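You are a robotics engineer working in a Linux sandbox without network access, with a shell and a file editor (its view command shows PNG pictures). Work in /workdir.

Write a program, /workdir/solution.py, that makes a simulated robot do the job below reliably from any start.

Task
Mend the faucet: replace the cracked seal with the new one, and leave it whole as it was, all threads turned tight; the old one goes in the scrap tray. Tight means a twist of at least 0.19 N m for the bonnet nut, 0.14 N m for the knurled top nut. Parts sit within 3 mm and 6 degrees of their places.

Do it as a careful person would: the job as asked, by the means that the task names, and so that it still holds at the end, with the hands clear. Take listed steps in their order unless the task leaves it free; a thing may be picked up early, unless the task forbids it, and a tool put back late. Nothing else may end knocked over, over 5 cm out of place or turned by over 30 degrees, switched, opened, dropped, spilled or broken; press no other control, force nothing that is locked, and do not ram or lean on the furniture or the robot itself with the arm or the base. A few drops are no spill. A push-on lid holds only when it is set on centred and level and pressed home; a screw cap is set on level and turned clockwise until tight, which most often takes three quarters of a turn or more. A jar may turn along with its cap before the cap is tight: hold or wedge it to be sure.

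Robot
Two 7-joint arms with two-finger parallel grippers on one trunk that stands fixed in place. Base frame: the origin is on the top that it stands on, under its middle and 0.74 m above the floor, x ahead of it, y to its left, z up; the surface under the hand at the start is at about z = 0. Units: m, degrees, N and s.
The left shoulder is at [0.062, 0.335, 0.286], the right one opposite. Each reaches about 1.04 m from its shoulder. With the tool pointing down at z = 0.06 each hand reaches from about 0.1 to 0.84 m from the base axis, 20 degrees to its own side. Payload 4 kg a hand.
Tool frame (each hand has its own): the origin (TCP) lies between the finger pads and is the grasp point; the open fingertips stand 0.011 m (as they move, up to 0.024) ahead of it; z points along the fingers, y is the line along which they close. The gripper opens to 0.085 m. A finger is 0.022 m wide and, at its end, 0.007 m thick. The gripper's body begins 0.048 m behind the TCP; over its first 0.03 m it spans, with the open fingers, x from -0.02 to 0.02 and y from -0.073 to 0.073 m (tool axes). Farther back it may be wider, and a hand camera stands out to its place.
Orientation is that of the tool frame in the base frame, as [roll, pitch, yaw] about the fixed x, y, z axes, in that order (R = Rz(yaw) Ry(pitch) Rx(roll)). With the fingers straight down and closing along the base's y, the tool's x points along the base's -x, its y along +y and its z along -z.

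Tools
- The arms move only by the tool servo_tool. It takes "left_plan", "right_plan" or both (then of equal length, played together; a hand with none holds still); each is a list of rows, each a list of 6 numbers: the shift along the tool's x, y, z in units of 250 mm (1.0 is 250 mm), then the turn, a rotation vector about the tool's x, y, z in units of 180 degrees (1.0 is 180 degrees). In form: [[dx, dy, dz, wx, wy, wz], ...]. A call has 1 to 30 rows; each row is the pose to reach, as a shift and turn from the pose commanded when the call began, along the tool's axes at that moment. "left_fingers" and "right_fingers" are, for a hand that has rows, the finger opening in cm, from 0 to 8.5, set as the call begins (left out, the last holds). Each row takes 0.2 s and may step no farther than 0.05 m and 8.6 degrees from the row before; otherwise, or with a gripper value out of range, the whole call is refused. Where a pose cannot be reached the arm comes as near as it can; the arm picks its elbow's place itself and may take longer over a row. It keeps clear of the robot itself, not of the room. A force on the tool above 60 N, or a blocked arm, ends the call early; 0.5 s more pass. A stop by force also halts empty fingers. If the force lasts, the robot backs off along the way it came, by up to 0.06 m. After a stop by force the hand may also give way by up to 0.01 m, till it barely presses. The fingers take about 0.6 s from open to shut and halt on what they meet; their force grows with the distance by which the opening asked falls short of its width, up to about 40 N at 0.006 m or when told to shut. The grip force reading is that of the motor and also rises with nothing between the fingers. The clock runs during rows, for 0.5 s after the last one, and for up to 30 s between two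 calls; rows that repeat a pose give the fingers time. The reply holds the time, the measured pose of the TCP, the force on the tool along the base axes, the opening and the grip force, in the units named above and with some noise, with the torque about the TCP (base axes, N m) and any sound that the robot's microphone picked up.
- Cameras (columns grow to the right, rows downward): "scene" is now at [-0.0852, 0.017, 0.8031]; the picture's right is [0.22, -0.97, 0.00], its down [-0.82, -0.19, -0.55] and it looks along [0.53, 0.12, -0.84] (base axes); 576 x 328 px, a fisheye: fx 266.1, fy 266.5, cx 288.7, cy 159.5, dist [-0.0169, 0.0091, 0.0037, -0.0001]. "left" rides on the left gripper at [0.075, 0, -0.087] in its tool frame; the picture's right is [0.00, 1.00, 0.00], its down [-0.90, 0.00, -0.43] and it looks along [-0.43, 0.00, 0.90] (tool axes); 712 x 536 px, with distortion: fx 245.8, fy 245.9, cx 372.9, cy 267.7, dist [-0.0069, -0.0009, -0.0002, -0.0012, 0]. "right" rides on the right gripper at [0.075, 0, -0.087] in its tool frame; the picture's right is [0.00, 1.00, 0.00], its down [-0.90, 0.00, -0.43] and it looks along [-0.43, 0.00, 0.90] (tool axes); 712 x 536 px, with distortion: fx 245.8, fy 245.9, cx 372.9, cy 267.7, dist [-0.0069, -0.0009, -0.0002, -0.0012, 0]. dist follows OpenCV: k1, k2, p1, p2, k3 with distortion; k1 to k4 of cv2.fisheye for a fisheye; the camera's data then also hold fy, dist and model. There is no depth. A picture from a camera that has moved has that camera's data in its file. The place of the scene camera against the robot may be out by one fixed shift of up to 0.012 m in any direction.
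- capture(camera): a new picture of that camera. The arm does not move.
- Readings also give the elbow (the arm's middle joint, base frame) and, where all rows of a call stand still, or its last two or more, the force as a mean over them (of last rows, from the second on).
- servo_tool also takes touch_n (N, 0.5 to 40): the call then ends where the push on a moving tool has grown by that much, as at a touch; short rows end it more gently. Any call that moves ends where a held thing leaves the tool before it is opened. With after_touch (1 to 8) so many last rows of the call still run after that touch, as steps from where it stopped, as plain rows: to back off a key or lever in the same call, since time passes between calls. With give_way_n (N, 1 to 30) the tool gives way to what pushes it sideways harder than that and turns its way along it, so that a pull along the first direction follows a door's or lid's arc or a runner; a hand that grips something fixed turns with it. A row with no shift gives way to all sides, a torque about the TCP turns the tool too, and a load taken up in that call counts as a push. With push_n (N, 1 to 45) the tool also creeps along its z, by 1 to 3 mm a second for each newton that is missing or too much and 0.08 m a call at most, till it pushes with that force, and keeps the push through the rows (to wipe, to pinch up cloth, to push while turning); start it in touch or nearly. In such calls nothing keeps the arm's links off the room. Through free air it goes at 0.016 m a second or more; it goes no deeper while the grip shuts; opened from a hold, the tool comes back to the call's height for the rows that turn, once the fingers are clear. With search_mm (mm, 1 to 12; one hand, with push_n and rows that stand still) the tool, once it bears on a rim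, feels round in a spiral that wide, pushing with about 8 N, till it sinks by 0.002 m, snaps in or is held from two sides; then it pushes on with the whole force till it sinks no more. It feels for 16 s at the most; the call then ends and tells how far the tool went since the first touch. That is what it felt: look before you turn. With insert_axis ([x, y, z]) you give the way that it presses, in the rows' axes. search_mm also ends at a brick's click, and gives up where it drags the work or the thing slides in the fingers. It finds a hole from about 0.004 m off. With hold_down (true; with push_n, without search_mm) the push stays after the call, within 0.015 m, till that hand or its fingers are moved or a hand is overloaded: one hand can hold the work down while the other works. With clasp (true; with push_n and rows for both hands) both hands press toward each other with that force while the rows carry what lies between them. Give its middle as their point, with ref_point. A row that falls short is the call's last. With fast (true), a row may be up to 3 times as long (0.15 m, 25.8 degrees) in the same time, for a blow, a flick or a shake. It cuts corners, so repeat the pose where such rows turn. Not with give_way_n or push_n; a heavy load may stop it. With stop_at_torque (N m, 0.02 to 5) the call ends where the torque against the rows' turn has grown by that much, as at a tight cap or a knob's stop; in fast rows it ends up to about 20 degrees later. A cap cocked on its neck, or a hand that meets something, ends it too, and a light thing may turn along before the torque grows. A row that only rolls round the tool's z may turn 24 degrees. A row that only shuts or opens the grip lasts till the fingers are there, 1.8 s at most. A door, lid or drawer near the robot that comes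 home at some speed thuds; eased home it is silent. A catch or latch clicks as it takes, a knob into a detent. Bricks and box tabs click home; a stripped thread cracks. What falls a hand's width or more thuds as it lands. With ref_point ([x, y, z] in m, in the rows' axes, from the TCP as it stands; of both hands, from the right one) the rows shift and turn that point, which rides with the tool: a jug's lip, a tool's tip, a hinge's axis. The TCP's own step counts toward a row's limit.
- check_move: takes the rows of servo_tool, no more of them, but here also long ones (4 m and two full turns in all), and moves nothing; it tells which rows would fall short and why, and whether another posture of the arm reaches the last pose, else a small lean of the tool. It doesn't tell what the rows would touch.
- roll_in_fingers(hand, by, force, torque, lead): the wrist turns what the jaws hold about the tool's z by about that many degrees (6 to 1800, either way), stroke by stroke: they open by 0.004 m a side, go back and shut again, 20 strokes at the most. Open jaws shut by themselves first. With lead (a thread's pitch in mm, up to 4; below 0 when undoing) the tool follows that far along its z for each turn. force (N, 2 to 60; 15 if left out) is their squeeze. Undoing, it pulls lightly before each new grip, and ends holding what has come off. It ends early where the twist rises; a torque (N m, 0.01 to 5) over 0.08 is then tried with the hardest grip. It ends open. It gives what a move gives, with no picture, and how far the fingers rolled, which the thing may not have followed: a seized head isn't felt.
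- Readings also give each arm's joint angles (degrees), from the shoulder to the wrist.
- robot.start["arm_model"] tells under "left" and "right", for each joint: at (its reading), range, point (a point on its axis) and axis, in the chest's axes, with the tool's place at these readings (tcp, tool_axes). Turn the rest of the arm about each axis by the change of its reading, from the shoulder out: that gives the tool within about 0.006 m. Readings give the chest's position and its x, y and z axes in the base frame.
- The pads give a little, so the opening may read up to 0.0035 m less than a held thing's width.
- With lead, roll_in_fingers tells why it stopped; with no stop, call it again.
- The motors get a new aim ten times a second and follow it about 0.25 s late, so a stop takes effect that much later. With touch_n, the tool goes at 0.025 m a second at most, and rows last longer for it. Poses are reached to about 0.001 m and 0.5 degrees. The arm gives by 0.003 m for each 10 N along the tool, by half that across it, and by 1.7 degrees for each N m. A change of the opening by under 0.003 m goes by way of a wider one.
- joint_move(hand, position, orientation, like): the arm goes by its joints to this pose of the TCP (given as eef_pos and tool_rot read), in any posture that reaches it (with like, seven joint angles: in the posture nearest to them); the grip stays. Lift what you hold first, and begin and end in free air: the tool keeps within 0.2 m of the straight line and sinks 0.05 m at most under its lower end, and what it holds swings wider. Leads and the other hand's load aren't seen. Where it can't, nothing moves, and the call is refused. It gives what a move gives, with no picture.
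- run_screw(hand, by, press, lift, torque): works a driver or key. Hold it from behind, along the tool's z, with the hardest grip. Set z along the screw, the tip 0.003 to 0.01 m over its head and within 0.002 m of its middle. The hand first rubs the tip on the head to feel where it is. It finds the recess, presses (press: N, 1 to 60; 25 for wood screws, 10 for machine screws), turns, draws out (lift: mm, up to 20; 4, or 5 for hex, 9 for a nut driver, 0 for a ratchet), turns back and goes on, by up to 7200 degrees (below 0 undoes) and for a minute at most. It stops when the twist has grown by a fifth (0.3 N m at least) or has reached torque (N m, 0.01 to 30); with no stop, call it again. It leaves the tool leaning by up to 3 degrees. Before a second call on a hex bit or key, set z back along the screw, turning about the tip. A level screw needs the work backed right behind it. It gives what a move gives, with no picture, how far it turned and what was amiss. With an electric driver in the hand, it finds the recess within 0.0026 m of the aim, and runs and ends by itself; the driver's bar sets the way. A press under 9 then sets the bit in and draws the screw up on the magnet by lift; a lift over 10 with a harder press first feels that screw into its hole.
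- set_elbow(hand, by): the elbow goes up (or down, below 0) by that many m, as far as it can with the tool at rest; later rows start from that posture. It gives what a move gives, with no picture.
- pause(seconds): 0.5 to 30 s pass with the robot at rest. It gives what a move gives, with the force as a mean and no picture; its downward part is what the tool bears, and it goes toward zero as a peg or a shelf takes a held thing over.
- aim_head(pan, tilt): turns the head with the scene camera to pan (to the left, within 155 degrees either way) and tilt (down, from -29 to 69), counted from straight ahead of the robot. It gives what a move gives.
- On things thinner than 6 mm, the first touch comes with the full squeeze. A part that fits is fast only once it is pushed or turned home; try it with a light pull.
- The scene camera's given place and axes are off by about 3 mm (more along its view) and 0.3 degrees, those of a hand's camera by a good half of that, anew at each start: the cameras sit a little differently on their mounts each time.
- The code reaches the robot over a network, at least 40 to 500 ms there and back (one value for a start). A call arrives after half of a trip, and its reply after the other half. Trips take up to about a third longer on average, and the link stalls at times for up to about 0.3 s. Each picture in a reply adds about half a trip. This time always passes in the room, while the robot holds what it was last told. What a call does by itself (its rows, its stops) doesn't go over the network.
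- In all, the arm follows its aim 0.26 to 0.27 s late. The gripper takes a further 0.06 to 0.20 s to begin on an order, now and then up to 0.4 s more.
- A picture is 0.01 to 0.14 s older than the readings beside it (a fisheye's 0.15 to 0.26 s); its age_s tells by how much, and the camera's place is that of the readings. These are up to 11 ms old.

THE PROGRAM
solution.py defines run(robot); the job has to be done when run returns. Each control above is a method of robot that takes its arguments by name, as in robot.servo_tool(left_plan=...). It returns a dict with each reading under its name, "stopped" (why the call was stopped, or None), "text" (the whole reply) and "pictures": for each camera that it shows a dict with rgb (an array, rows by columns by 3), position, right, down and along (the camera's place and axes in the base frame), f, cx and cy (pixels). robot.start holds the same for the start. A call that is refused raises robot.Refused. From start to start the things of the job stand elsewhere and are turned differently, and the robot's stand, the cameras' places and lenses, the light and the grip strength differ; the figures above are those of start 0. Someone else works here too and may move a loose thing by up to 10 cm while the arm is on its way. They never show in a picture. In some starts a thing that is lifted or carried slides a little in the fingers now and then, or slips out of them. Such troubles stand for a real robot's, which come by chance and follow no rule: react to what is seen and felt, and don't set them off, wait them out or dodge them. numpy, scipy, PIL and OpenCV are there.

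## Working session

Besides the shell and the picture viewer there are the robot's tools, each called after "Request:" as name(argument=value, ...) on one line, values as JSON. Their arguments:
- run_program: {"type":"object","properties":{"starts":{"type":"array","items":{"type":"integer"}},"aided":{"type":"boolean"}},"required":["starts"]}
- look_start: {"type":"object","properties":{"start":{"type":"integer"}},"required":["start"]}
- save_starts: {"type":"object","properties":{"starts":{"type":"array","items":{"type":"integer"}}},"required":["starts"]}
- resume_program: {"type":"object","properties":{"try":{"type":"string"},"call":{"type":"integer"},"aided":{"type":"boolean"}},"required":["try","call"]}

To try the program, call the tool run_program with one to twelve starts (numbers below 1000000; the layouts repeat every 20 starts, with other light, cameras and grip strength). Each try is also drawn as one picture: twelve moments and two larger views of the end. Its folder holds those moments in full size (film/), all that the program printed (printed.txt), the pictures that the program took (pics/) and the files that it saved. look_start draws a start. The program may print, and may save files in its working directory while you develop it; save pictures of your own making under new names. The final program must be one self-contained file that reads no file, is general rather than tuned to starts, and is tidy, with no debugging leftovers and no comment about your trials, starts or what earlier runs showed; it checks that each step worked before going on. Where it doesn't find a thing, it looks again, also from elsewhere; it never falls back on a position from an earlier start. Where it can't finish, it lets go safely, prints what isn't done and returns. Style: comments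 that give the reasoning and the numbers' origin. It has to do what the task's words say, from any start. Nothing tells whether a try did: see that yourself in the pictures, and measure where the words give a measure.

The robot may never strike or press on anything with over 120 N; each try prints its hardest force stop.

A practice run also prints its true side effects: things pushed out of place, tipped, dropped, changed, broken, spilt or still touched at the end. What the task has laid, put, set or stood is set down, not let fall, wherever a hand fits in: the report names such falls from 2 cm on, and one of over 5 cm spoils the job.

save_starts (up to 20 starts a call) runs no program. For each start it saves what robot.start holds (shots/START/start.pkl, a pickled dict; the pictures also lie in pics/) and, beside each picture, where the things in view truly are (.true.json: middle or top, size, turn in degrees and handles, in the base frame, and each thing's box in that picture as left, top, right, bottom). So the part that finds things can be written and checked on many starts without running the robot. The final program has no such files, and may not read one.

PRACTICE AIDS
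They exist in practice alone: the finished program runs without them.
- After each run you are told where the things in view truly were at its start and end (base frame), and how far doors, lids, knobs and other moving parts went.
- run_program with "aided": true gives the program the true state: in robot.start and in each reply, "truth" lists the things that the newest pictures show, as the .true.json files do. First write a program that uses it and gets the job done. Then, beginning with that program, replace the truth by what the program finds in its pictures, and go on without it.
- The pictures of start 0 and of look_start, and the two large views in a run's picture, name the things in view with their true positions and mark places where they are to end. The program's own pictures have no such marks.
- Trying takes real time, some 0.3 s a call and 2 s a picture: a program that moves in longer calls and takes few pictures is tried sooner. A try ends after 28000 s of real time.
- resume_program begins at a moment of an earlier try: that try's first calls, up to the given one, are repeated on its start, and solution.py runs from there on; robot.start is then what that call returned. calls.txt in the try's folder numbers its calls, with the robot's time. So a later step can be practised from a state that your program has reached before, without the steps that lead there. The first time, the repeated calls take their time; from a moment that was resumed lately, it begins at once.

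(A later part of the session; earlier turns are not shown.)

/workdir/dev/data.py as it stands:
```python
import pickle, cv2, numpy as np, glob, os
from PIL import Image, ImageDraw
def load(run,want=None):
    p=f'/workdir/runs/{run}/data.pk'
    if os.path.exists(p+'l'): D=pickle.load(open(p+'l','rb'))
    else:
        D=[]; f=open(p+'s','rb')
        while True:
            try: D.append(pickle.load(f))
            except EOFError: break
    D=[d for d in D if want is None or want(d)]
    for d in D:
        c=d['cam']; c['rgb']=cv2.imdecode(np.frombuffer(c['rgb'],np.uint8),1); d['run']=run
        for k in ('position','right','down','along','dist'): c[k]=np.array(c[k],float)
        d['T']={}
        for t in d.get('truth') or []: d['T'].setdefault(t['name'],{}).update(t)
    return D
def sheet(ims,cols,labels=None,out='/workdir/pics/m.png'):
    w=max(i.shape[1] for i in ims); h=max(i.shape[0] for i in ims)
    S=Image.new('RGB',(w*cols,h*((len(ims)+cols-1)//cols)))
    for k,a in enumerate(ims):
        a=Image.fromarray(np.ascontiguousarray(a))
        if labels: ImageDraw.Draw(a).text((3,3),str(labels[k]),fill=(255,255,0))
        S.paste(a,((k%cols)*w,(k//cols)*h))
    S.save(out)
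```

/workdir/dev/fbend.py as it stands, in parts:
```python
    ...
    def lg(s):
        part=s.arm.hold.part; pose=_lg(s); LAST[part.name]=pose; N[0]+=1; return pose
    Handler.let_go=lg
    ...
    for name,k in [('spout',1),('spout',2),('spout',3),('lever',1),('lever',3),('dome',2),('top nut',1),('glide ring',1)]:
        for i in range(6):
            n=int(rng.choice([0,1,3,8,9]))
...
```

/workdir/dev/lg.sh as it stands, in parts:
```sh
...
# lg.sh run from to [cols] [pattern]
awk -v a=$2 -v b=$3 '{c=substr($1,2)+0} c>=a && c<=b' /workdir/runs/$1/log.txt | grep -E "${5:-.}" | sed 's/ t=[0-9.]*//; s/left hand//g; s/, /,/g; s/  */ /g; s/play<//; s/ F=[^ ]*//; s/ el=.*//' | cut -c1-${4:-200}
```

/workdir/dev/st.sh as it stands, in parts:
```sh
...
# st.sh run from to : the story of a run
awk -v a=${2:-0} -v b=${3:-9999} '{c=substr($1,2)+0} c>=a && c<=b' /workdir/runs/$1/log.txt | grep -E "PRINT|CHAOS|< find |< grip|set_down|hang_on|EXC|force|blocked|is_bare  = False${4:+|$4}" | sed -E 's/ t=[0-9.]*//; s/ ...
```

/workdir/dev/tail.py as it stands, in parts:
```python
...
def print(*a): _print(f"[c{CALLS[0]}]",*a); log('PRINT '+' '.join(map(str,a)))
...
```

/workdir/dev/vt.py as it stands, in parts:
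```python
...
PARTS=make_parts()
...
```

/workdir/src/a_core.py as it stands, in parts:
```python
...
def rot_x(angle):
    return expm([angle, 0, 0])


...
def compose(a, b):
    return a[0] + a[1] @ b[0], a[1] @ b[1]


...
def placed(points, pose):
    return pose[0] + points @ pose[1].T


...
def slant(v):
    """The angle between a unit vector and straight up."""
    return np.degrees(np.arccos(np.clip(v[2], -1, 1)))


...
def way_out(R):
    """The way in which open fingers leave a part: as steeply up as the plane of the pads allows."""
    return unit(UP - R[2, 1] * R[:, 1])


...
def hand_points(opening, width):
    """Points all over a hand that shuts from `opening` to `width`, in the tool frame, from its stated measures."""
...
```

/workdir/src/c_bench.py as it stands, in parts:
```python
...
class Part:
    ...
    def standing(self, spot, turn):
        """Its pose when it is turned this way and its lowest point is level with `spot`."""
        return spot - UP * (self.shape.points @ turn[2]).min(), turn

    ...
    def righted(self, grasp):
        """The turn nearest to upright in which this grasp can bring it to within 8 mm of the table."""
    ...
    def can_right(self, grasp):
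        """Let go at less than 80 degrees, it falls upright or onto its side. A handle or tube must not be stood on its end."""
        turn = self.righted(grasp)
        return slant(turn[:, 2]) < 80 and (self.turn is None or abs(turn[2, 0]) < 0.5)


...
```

```bash
cd /workdir/dev; sed -e "s/\[('spout',1).*('glide ring',1)\]/[('lever',3),('dome',2)]/; s/for i in range(6)/for i in range(1)/" -e "s/LAST\[part.name\]=pose; N\[0\]+=1;/LAST[part.name]=pose; N[0]+=1; print(part.name,'let go at',round(slant(pose[1][:,2])),pose[0].round(3),'grasp',(part.work_grasps+part.other_grasps).index(K[0]),part.can_right(K[0]),file=sys.stderr);/" -e "s/part=s.arm.hold.part; pose=_lg/K=[s.arm.hold.kind]; part=s.arm.hold.part; pose=_lg/" fbend.py > /tmp/fb2.py; python3 /tmp/fb2.py r 105; python3 /tmp/fb2.py r 179; grep -h "find \(dome\|lever\|bonnet nut\|top nut\) " ../runs/02[3-6]_*/log.txt | grep -E "tilt 1[678][0-9]" | wc -l;  for f in $(grep -lE "find (dome|lever|bonnet nut|top nut) .*tilt 1[678][0-9]" ../runs/02[4-6]_*/log.txt); do echo $f; grep -E "(find|grip) (dome|lever|bonnet nut|top nut) |set_down" $f | grep -A5 -m1 -E "tilt 1[678][0-9]" | sed -E 's/ SC [0-9. ]*/ /; s/\| p=.*//; s/ t=[0-9.]*//; s/, /,/g' | cut -c1-150 | tail -4; done
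```

```text
105 {'lever3': ['Xthe hand has n'], 'dome2': ['Xit does not co']}
179 {'lever3': ['Xthe hand has n'], 'dome2': ['Xit does not co']}
119
../runs/024_start80/log.txt
c214 < grip dome 0 = None ([395.1,165.4,0.0] [x0.1 sl0]) lean 0 yaw 0 work True 
c229 < find dome [467.3,-10.1,0.0] 0.247 = (0.6923 ([230.8,17.8,17.0] [x140.3 sl180])) ERR [0.8,-1.2,-0.5] true [0.23,0.019,0.009] yaw 55.0 tilt 180 
c235 < find dome [230.8,17.8,0.0] 0.1 = (0.6685 ([230.7,17.1,17.0] [x32.5 sl180])) ERR [0.7,-1.9,-0.5] true [0.23,0.019,0.009] yaw 55.0 tilt 180 
c242 < grip top nut 0 = None ([345.6,-98.3,-0.0] [x-0.0 sl0]) lean 0 yaw -0 work True 
../runs/024_start81/log.txt
c170 < grip lever 0 = None ([796.8,-40.6,17.0] [x167.0 sl180]) lean 60 yaw 167 work False 
c184 < find lever [600.1,41.2,0.0] 0.247 = (0.7799 ([604.3,-25.7,17.0] [x-6.9 sl180])) ERR [-0.9,-0.4,0.5] true [0.635,-0.029,0.008] yaw -97.0 tilt 3 
c191 < grip dome 0 = None ([510.6,276.0,0.0] [x15.1 sl0]) lean 0 yaw 15 work True 
c207 < grip top nut 0 = None ([508.8,198.2,0.0] [x45.0 sl0]) lean 0 yaw 45 work True 
../runs/024_start82/log.txt
c178 < find lever [119.7,-202.1,0.0] 0.247 = (0.8587 ([175.6,-361.1,17.4] [x-78.8 sl156])) ERR [-17.8,-12.3,13.7] true [0.2,-0.379,0.008] yaw 54.0 til
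c184 < find lever [178.9,-373.6,0.0] 0.1 = (0.7765 ([176.0,-361.6,16.6] [x-36.4 sl161])) ERR [-1.8,-2.4,-0.6] true [0.2,-0.379,0.008] yaw 54.0 tilt 17
c191 < grip dome 0 = None ([309.9,-145.6,-0.0] [x0.2 sl0]) lean 0 yaw 0 work True 
c200 > set_down Plan(([324.6,-114.9,0.0] [x34.8 sl0]) hand yaw 35 lean 0 back 0.0) 
../runs/024_start83/log.txt
c197 < grip top nut 0 = None ([559.2,150.1,-0.0] [x45.0 sl0]) lean 0 yaw 45 work True 
c212 < find top nut [633.0,38.8,0.0] 0.247 = (0.7798 ([671.0,-9.7,11.7] [x108.8 sl90])) ERR [-1.8,1.3,-0.3] true [0.67,-0.003,0.012] yaw 22.0 tilt 86 
c237 < find lever [836.9,50.9,0.0] 0.247 = (0.6048 ([835.6,44.3,10.0] [x134.4 sl84])) ERR [0.6,-0.2,1.3] true [0.808,0.06,0.011] yaw -42.0 tilt 90 
c253 < grip dome 0 = None ([508.0,236.6,17.0] [x-138.7 sl180]) lean 45 yaw -139 work False 
../runs/024_start84/log.txt
c225 < grip bonnet nut 0 = None ([376.7,165.1,0.0] [x-0.1 sl0]) lean 0 yaw -0 work True 
c240 < find bonnet nut [489.5,123.4,0.0] 0.247 = (0.5034 ([611.9,117.6,70.0] [x-1.0 sl50])) ERR [2297.9,-1013.6,804.9] true [-1.693,1.123,-0.726] yaw 
c246 < find bonnet nut [604.1,108.5,0.0] 0.1 = (0.4907 ([600.0,108.6,66.6] [x-18.5 sl28])) ERR [2287.5,-1017.9,805.0] true [-1.693,1.123,-0.726] yaw -
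c252 < find bonnet nut [489.5,123.4,0.0] 0.39 = (0.516 ([612.5,97.2,64.5] [x13.0 sl56])) ERR [2297.0,-1017.8,798.2] true [-1.693,1.123,-0.726] yaw -10
../runs/024_start85/log.txt
c177 < find bonnet nut [549.7,40.2,0.0] 0.247 = (0.7204 ([551.7,-4.3,20.3] [x-124.2 sl159])) ERR [-1.2,0.9,-6.8] true [0.548,-0.004,0.014] yaw 29.0 ti
c184 < grip lever 0 = None ([414.4,170.2,0.0] [x105.4 sl0]) lean 0 yaw -75 work True 
c199 < find lever [505.5,75.1,0.0] 0.247 = (0.5837 ([617.3,-60.2,14.4] [x-167.5 sl90])) ERR [-42.1,-27.0,4.4] true [0.632,-0.048,0.01] yaw 179.0 tilt 
c206 < find lever [610.5,-72.7,0.0] 0.1 = (0.6478 ([602.5,-38.0,17.6] [x-1.4 sl101])) ERR [-0.5,1.0,0.6] true [0.632,-0.048,0.01] yaw 179.0 tilt 90 
../runs/024_start86/log.txt
c300 < find lever [697.8,-158.4,0.0] 0.247 = (0.6513 ([687.5,-175.0,14.4] [x148.1 sl90])) ERR [0.5,-2.0,4.4] true [0.666,-0.15,0.01] yaw 143.0 tilt 90
c317 < grip dome 0 = None ([409.9,213.0,17.0] [x-76.0 sl180]) lean 45 yaw -76 work False 
c331 < find dome [614.1,-54.3,0.0] 0.247 = (0.4895 ([650.5,-149.6,23.3] [x56.8 sl90])) ERR [-348.8,-167.5,14.3] true [1.004,0.025,0.009] yaw -56.0 til
c337 < find dome [655.4,-142.2,0.0] 0.1 = (0.5163 ([670.1,-163.1,28.8] [x65.9 sl73])) ERR [-329.6,-181.2,22.3] true [1.004,0.025,0.009] yaw -56.0 tilt
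../runs/024_start87/log.txt
c171 < grip lever 0 = None ([816.4,-140.4,17.0] [x149.6 sl180]) lean 60 yaw 150 work False 
c186 < find lever [646.7,27.8,0.0] 0.247 = (0.7776 ([579.2,-75.6,18.9] [x85.1 sl169])) ERR [1.3,0.2,2.5] true [0.582,-0.046,0.008] yaw 174.0 tilt 178 
c192 < find lever [582.0,-66.4,0.0] 0.1 = (0.7702 ([580.1,-76.2,0.0] [x83.9 sl0])) ERR [1.3,-0.4,0.5] true [0.582,-0.046,0.008] yaw 174.0 tilt 178 
c199 < grip dome 0 = None ([510.7,225.8,-0.0] [x15.1 sl0]) lean 0 yaw 15 work True 
../runs/024_start88/log.txt
c225 < find lever [597.8,-63.7,0.0] 0.247 = (0.7748 ([688.9,-49.1,20.0] [x151.3 sl165])) ERR [-1.5,1.4,4.3] true [0.665,-0.034,0.008] yaw 61.0 tilt 3 
c231 < find lever [681.9,-42.0,0.0] 0.1 = (0.7706 ([691.1,-48.9,16.7] [x151.8 sl167])) ERR [-0.0,1.1,2.9] true [0.665,-0.034,0.008] yaw 61.0 tilt 3 
c238 < grip lever 0 = None ([690.7,-48.5,16.8] [x151.7 sl168]) lean 42 yaw 151 work False 
c252 < find lever [400.3,37.5,0.0] 0.247 = (0.5233 ([361.3,-169.2,20.4] [x-134.2 sl142])) ERR [0.9,1.2,3.1] true [0.336,-0.188,0.009] yaw 133.0 tilt 7
../runs/024_start91/log.txt
c222 < find bonnet nut [362.9,-97.5,0.0] 0.247 = (0.8214 ([323.9,-57.1,26.0] [x70.7 sl157])) ERR [1.3,-0.7,-0.9] true [0.328,-0.055,0.014] yaw -150.0 
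c228 < find lever [403.7,-55.5,0.0] 0.247 = (0.557 ([443.5,72.5,110.2] [x-177.0 sl24])) ERR [-20.4,109.9,113.3] true [0.436,-0.042,0.01] yaw -8.0 tilt
c234 < find lever [436.2,68.2,0.0] 0.1 = (0.6227 ([405.5,-31.8,12.1] [x-5.5 sl78])) ERR [-1.6,-1.0,-1.5] true [0.436,-0.042,0.01] yaw -8.0 tilt 90 
c239 < grip lever 0 = None ([405.6,-31.5,12.0] [x-5.3 sl78]) lean 15 yaw 177 work False 
../runs/024_start94/log.txt
c317 < find lever [549.6,38.6,0.0] 0.247 = (0.7647 ([548.6,-39.3,0.0] [x-56.2 sl0])) ERR [1.2,-0.2,0.5] true [0.564,-0.064,0.008] yaw -147.0 tilt 3 
c323 < find lever [553.8,-47.1,0.0] 0.1 = (0.7613 ([548.5,-39.3,0.0] [x-56.4 sl0])) ERR [1.1,-0.3,0.5] true [0.564,-0.064,0.008] yaw -147.0 tilt 3 
c330 < grip dome 0 = None ([503.9,-29.9,0.0] [x0.0 sl0]) lean 0 yaw 0 work True 
c345 < find dome [600.5,12.1,0.0] 0.247 = (0.8071 ([721.1,-63.4,17.0] [x-131.7 sl180])) ERR [0.1,-0.4,-0.5] true [0.721,-0.063,0.009] yaw 35.0 tilt 18
../runs/024_start98/log.txt
c336 < find top nut [622.0,51.4,0.0] 0.247 = (0.7488 ([818.0,-8.5,11.8] [x58.5 sl105])) ERR [-0.4,0.4,-2.4] true [0.812,-0.014,0.012] yaw 117.0 tilt 8
c342 < find top nut [813.3,-12.3,0.0] 0.1 = (0.7834 ([804.1,-20.6,11.7] [x37.7 sl90])) ERR [-1.2,-1.4,-0.3] true [0.812,-0.014,0.012] yaw 117.0 tilt 8
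c358 < find lever [705.7,70.9,0.0] 0.247 = (0.7683 ([705.6,70.7,23.0] [x47.1 sl180])) ERR [-1.0,-1.3,1.5] true [0.727,0.094,0.013] yaw -43.0 tilt 3 
c367 < find lever [705.6,70.7,0.0] 0.247 = (0.7684 ([705.5,71.1,23.0] [x46.4 sl180])) ERR [-0.9,-1.2,1.5] true [0.727,0.094,0.013] yaw -43.0 tilt 3 
../runs/025_start47/log.txt
c131 < grip dome 270 = None ([600.0,60.3,86.0] [x-89.9 sl0]) lean 0 yaw -90 work True 
c136 > set_down Plan(([510.2,225.3,0.0] [x-90.0 sl0]) hand yaw -90 lean 0 back 0.0) 
c147 < grip bonnet nut 3.574 = None ([600.2,60.2,64.5] [x3.3 sl0]) lean 0 yaw 3 work True 
c168 > set_down Plan(([390.2,90.3,0.0] [x-56.4 sl0]) hand yaw -56 lean 0 back 0.0) 
../runs/025_start52/log.txt
c109 < find dome [413.6,-15.4,0.0] 0.247 = (0.7891 ([434.7,56.3,20.7] [x86.7 sl174])) ERR [1.2,-0.4,3.2] true [0.434,0.056,0.009] yaw 151.0 tilt 180 
c115 < find dome [435.2,55.5,0.0] 0.08 = (0.7097 ([434.4,56.2,21.0] [x-81.4 sl173])) ERR [1.0,-0.7,3.6] true [0.434,0.056,0.009] yaw 151.0 tilt 180 
c130 < find dome [413.6,-15.4,0.0] 0.247 = (0.5823 ([438.4,62.8,0.0] [x166.1 sl0])) ERR [4.4,6.8,-0.5] true [0.434,0.056,0.009] yaw 151.0 tilt 180 
c136 < find dome [438.4,62.8,0.0] 0.08 = (0.5912 ([434.1,55.8,21.1] [x159.3 sl171])) ERR [1.3,-0.8,3.7] true [0.434,0.056,0.009] yaw 151.0 tilt 180 top nut let go at 0 [0.649 0.06  0.12 ] grasp 0 True
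top nut let go at 0 [0.649 0.06  0.12 ] grasp 0 True
top nut let go at 0 [0.649 0.06  0.12 ] grasp 0 True
top nut let go at 0 [0.649 0.06  0.12 ] grasp 0 True
dome let go at 66 [0.544 0.165 0.02 ] grasp 7 True
dome let go at 60 [0.544 0.165 0.016] grasp 6 True
dome let go at 60 [0.544 0.165 0.016] grasp 6 True
dome let go at 60 [0.544 0.165 0.016] grasp 6 True
dome let go at 60 [0.544 0.165 0.016] grasp 6 True
dome let go at 60 [0.544 0.165 0.016] grasp 6 True
top nut let go at 0 [0.649 0.06  0.12 ] grasp 0 True
top nut let go at 0 [0.649 0.06  0.12 ] grasp 0 True
top nut let go at 0 [0.649 0.06  0.12 ] grasp 0 True
top nut let go at 0 [0.649 0.06  0.12 ] grasp 0 True
dome let go at 66 [0.544 0.165 0.02 ] grasp 7 True
dome let go at 60 [0.544 0.165 0.016] grasp 6 True
dome let go at 60 [0.544 0.165 0.016] grasp 6 True
dome let go at 60 [0.544 0.165 0.016] grasp 6 True
dome let go at 60 [0.544 0.165 0.016] grasp 6 True
dome let go at 60 [0.544 0.165 0.016] grasp 6 True
```

```bash
cd /workdir/dev; sed -i -e "s/\[('lever',3),('dome',2)\]/[('lever',3)]/; s/for i in range(1)/for i in range(3)/" /tmp/fb2.py; python3 /tmp/fb2.py r 105 2>&1 | grep -v "top nut"; cat > /tmp/t.py <<'E'
exec(open('/workdir/dev/vt.py').read())
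P=PARTS['lever']
for k,g in enumerate(P.work_grasps+P.other_grasps):
    R=rot_x(180)@g.pose[1]
    if slant(-R[:,2])<77 and P.can_right(g):
        pose=P.standing(np.zeros(3),rot_x(180)); pts=placed(hand_points(g.opening,g.width),compose(pose,g.pose))
        print(k,'lean',round(slant(-R[:,2])),'w',g.width,'righted',round(slant(P.righted(g)[:,2])),'back',round(1000*(0.0015-pts[:,2].min())/way_out(R)[2],1))
E
python3 /tmp/t.py; for f in $(grep -lE "find lever .*tilt (1[678][0-9]|9[0-9]|8[0-9])" ../runs/02[56]_*/log.txt); do echo $f; grep -E "(find|grip) lever |set_down|let_go" $f | grep -A12 -m1 -E "find lever .*tilt (1[678][0-9]|9[0-9]|8[0-9])" | sed -E 's/ SC [0-9. ]*/ /; s/\| p=.*w=/w=/; s/ J7.*//; s/ t=[0-9.]*//; s/, /,/g' | cut -c1-170; done
```

```text
lever let go at 180 [0.559 0.15  0.013] grasp 87 False
lever let go at 180 [0.559 0.15  0.013] grasp 83 False
lever let go at 180 [0.559 0.15  0.013] grasp 83 False
lever let go at 180 [0.559 0.15  0.013] grasp 83 False
lever let go at 180 [0.559 0.15  0.013] grasp 83 False
lever let go at 180 [0.559 0.15  0.013] grasp 83 False
lever let go at 180 [ 0.434 -0.045  0.013] grasp 86 False
lever let go at 180 [ 0.434 -0.045  0.013] grasp 86 False
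lever let go at 180 [ 0.434 -0.045  0.013] grasp 86 False
lever let go at 180 [ 0.434 -0.045  0.013] grasp 86 False
lever let go at 180 [ 0.434 -0.045  0.013] grasp 86 False
lever let go at 180 [ 0.434 -0.045  0.013] grasp 86 False
105 {'lever3': ['Xthe hand has n', 'Xit does not co', 'Xit does not co']}
58 lean 60 w 0.0135 righted 66 back 47.3
59 lean 60 w 0.0135 righted 66 back 47.3
60 lean 63 w 0.0135 righted 63 back 58.8
61 lean 63 w 0.0135 righted 54 back 58.8
62 lean 60 w 0.0135 righted 66 back 47.3
63 lean 60 w 0.0135 righted 66 back 47.3
64 lean 63 w 0.0135 righted 63 back 58.8
65 lean 63 w 0.0135 righted 54 back 58.8
../runs/025_start47/log.txt
c92 < find lever [465.2,120.3,0.0] 0.247 = (0.6519 ([499.9,126.8,12.8] [x29.7 sl82])) ERR [-1.3,1.0,0.2] true [0.523,0.148,0.01] yaw 31.0 tilt 90 w=85.3
c98 < find lever [504.2,140.6,0.0] 0.08 = (0.601 ([491.9,140.7,16.6] [x32.2 sl99])) ERR [-1.7,1.3,1.0] true [0.523,0.148,0.01] yaw 31.0 tilt 90 w=85.3
c103 < grip lever 270 = None ([492.1,140.3,16.6] [x32.2 sl100]) lean 35 yaw 31 work False w=16.8
c108 > set_down Plan(([465.2,120.3,8.4] [x111.4 sl36]) hand yaw 91 lean 54 back 5.8) w=16.8
c113 < let_go  = ([464.8,119.6,10.1] [x111.4 sl36]) w=26.3
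c120 < find lever [464.8,119.6,0.0] 0.247 = (0.8875 ([464.0,123.4,17.0] [x116.8 sl180])) ERR [1.5,0.2,0.5] true [0.449,0.15,0.008] yaw -153.0 tilt 178 w=85.1
c126 < find lever [459.3,132.7,0.0] 0.08 = (0.8527 ([464.0,123.3,17.0] [x116.9 sl180])) ERR [1.4,0.1,0.5] true [0.449,0.15,0.008] yaw -153.0 tilt 178 w=85.1
c136 > set_down Plan(([510.2,225.3,0.0] [x-90.0 sl0]) hand yaw -90 lean 0 back 0.0) w=47.9
c141 < let_go  = ([510.4,225.0,0.2] [x-89.9 sl0]) w=56.9
c168 > set_down Plan(([390.2,90.3,0.0] [x-56.4 sl0]) hand yaw -56 lean 0 back 0.0) w=49.5
c173 < let_go  = ([390.2,89.8,-0.5] [x-56.4 sl0]) w=58.9
c184 > set_down Plan(([465.2,-14.7,0.0] [x30.0 sl0]) hand yaw 30 lean 38 back 0.0) w=45.6
c189 < let_go  = ([465.6,-14.6,-0.1] [x30.2 sl0]) w=54.6
../runs/025_start48/log.txt
c92 < find lever [398.9,118.5,0.0] 0.247 = (0.7294 ([539.8,111.2,14.4] [x-144.8 sl90])) ERR [0.4,-1.1,3.4] true [0.51,0.102,0.011] yaw 34.0 tilt 90 w=85.2
c98 < find lever [525.5,113.4,0.0] 0.08 = (0.6849 ([539.1,111.2,14.4] [x-144.8 sl90])) ERR [-0.3,-1.2,3.4] true [0.51,0.102,0.011] yaw 34.0 tilt 90 w=85.2
c103 < grip lever 270.3 = None ([539.1,111.1,14.4] [x-144.8 sl90]) lean 45 yaw 35 work False w=17.2
c108 > set_down Plan(([399.1,119.4,14.4] [x-144.8 sl90]) hand yaw 35 lean 45 back 0.0) w=17.0
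c113 < let_go  = ([399.1,120.1,14.5] [x-144.7 sl90]) w=26.3
c120 < find lever [399.1,120.1,0.0] 0.247 = (0.6036 ([398.9,118.8,14.4] [x-144.1 sl90])) ERR [0.6,-1.9,4.4] true [0.369,0.11,0.01] yaw 35.0 tilt 90 w=84.5
c126 < find lever [384.6,120.8,0.0] 0.08 = (0.6056 ([399.0,118.9,14.4] [x-144.3 sl90])) ERR [0.7,-1.7,4.4] true [0.369,0.11,0.01] yaw 35.0 tilt 90 w=84.5
c136 > set_down Plan(([459.1,224.4,0.0] [x-89.7 sl0]) hand yaw -90 lean 0 back 0.0) w=47.9
c138 !! servo_tool play<play<move<set_down<park heard: thud
c182 > set_down Plan(([339.1,14.4,0.0] [x-104.3 sl0]) hand yaw -104 lean 0 back 0.0) w=49.7
c187 < let_go  = ([339.9,14.2,0.2] [x-104.1 sl0]) w=58.8
c198 > set_down Plan(([414.1,-15.6,0.0] [x15.2 sl0]) hand yaw 15 lean 38 back 0.0) w=46.8
c203 < let_go  = ([415.1,-15.7,-0.8] [x15.1 sl0]) w=55.6
../runs/025_start50/log.txt
c93 < find lever [438.6,254.5,0.0] 0.247 = (0.6798 ([438.3,262.5,14.4] [x-156.5 sl90])) ERR [-0.9,-1.3,4.4] true [0.415,0.244,0.01] yaw -156.0 tilt 90 w=85.2
c99 < find lever [432.7,249.2,0.0] 0.08 = (0.6645 ([438.4,262.7,14.4] [x-156.7 sl90])) ERR [-0.8,-1.0,4.4] true [0.415,0.244,0.01] yaw -156.0 tilt 90 w=85.2
c109 > set_down Plan(([274.5,59.2,0.0] [x-134.9 sl0]) hand yaw -135 lean 0 back 0.0) w=48.0
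c114 < let_go  = ([274.4,59.2,0.3] [x-134.9 sl0]) w=56.8
c141 > set_down Plan(([544.5,284.2,0.0] [x-61.8 sl0]) hand yaw -62 lean 0 back 0.0) w=49.6
c146 < let_go  = ([544.1,284.0,0.5] [x-61.8 sl0]) w=59.5
c183 > set_down Plan(([634.5,269.2,0.0] [x-105.9 sl0]) hand yaw -106 lean 38 back 0.0) w=46.4
c188 < let_go  = ([634.7,269.4,-0.0] [x-106.0 sl0]) w=56.0
c248 > set_down Plan(([771.3,57.6,4.0] [x-74.9 sl0]) hand yaw -75 lean 38 back 0.0) w=47.9
c253 < let_go  = ([771.3,57.6,4.1] [x-75.1 sl0]) w=56.7
c276 < let_go  = ([500.3,59.4,8.6] [x-89.9 sl0]) w=56.6
c298 < let_go  = ([611.4,58.7,5.7] [x95.1 sl0]) w=28.3
c352 > set_down Plan(([589.5,149.2,24.0] [x-0.8 sl90]) hand yaw -154 lean 33 back 0.0) w=19.5
```

```bash
cd /workdir; ls; ls src dev old; wc -l src/*.py; cmp solution.py old/final_027.py && echo same; diff -r src old/src_027
```

```text
__pycache__
dev
old
pics
runs
shots
solution.py
src
start0
dev:
build.sh
cam.py
chaos.py
chaos_spout.py
data.py
drill.py
e1.py
e2.py
e3.py
e4.py
e5.py
e6.py
e7.py
e8.py
e9.py
ed.py
ev.py
evf.py
evs.py
evt.py
fake.py
fbend.py
fk.sh
fs.py
kin.py
last.sh
lg.sh
lib0.py
lib1.py
lib2.py
mont.py
room.py
s1.py
s2.py
s3.py
show.py
slides.py
st.sh
t_ik.py
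tail.py
vt.py

old:
d_job_old.py
final_027.py
src_016
src_017
src_023
src_024b
src_026
src_027

src:
a_core.py
b_see.py
c_bench.py
d_eyes.py
e_hand.py
f_job.py
  324 src/a_core.py
  203 src/b_see.py
  299 src/c_bench.py
  171 src/d_eyes.py
  296 src/e_hand.py
  312 src/f_job.py
 1605 total
same
diff -r src/a_core.py old/src_027/a_core.py
133,134c133
< LIMBS = (0.421, 0.314)        # upper arm and forearm, in the arm's model
< WRIST_BEHIND = 0.31           # from the TCP, in the same model
---
> WRIST_BEHIND = 0.31           # from the TCP, in the arm's model
136d134
< WRIST_BEND = 105              # its joint ends at 117; the rest is left for drawing back and rising over things
187c185
<         self.hold, self.stuck = None, False
---
>         self.hold = None
234,235c232
<         self.stuck = "out of reach" in reply["text"]
<         stop = reply["stopped"] or ("the pose is out of reach" if self.stuck else "")
---
>         stop = reply["stopped"] or ("the pose is out of reach" if "out of reach" in reply["text"] else "")
285,294d281
<     def suits_wrist(self, p, fingers):
<         """Whether the wrist is in reach and not bent too far, with the elbow up."""
<         wrist, (upper, fore) = p - WRIST_BEHIND * fingers - self.shoulder, LIMBS
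<         span = np.linalg.norm(wrist)
<         if not WRIST_REACH[0] < span < WRIST_REACH[1]:
<             return False
<         dip = np.degrees(np.arccos((span ** 2 + fore ** 2 - upper ** 2) / (2 * span * fore)))
<         forearm = expm(dip * unit(np.cross(UP, wrist))) @ wrist / span
<         return forearm @ fingers > np.cos(np.radians(WRIST_BEND))
< 
298c285,286
<         return abs(self.winding_at(p, R)) < WRIST_ROLL and all(self.suits_wrist(q, R[:, 2]) for q in (above, p))
---
>         spans = [np.linalg.norm(q - WRIST_BEHIND * R[:, 2] - self.shoulder) for q in (above, p)]
>         return WRIST_REACH[0] < min(spans) and max(spans) < WRIST_REACH[1] and abs(self.winding_at(p, R)) < WRIST_ROLL
diff -r src/f_job.py old/src_027/f_job.py
220,223c220
<             # Where the hand leans with its camera raised, the seal would hide the tray, so it looks from farther back.
<             p, R = plan.hand
<             back = 0.22 if R[2, 0] > 0.2 else 0
<             self.hop(arm.drawn_in(at_height(p - back * R[:, 2], CARRY), R[:, 2]), R, rest=2)
---
>             self.hop(*plan.hand, rest=2)
225d221
<                 self.hop(p, R)
258,261c254
<             if arm.stuck and self.held_height() > CARRY / 2:
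<                 arm.relax()
<             else:
<                 self.lift()
---
>             self.lift()
```

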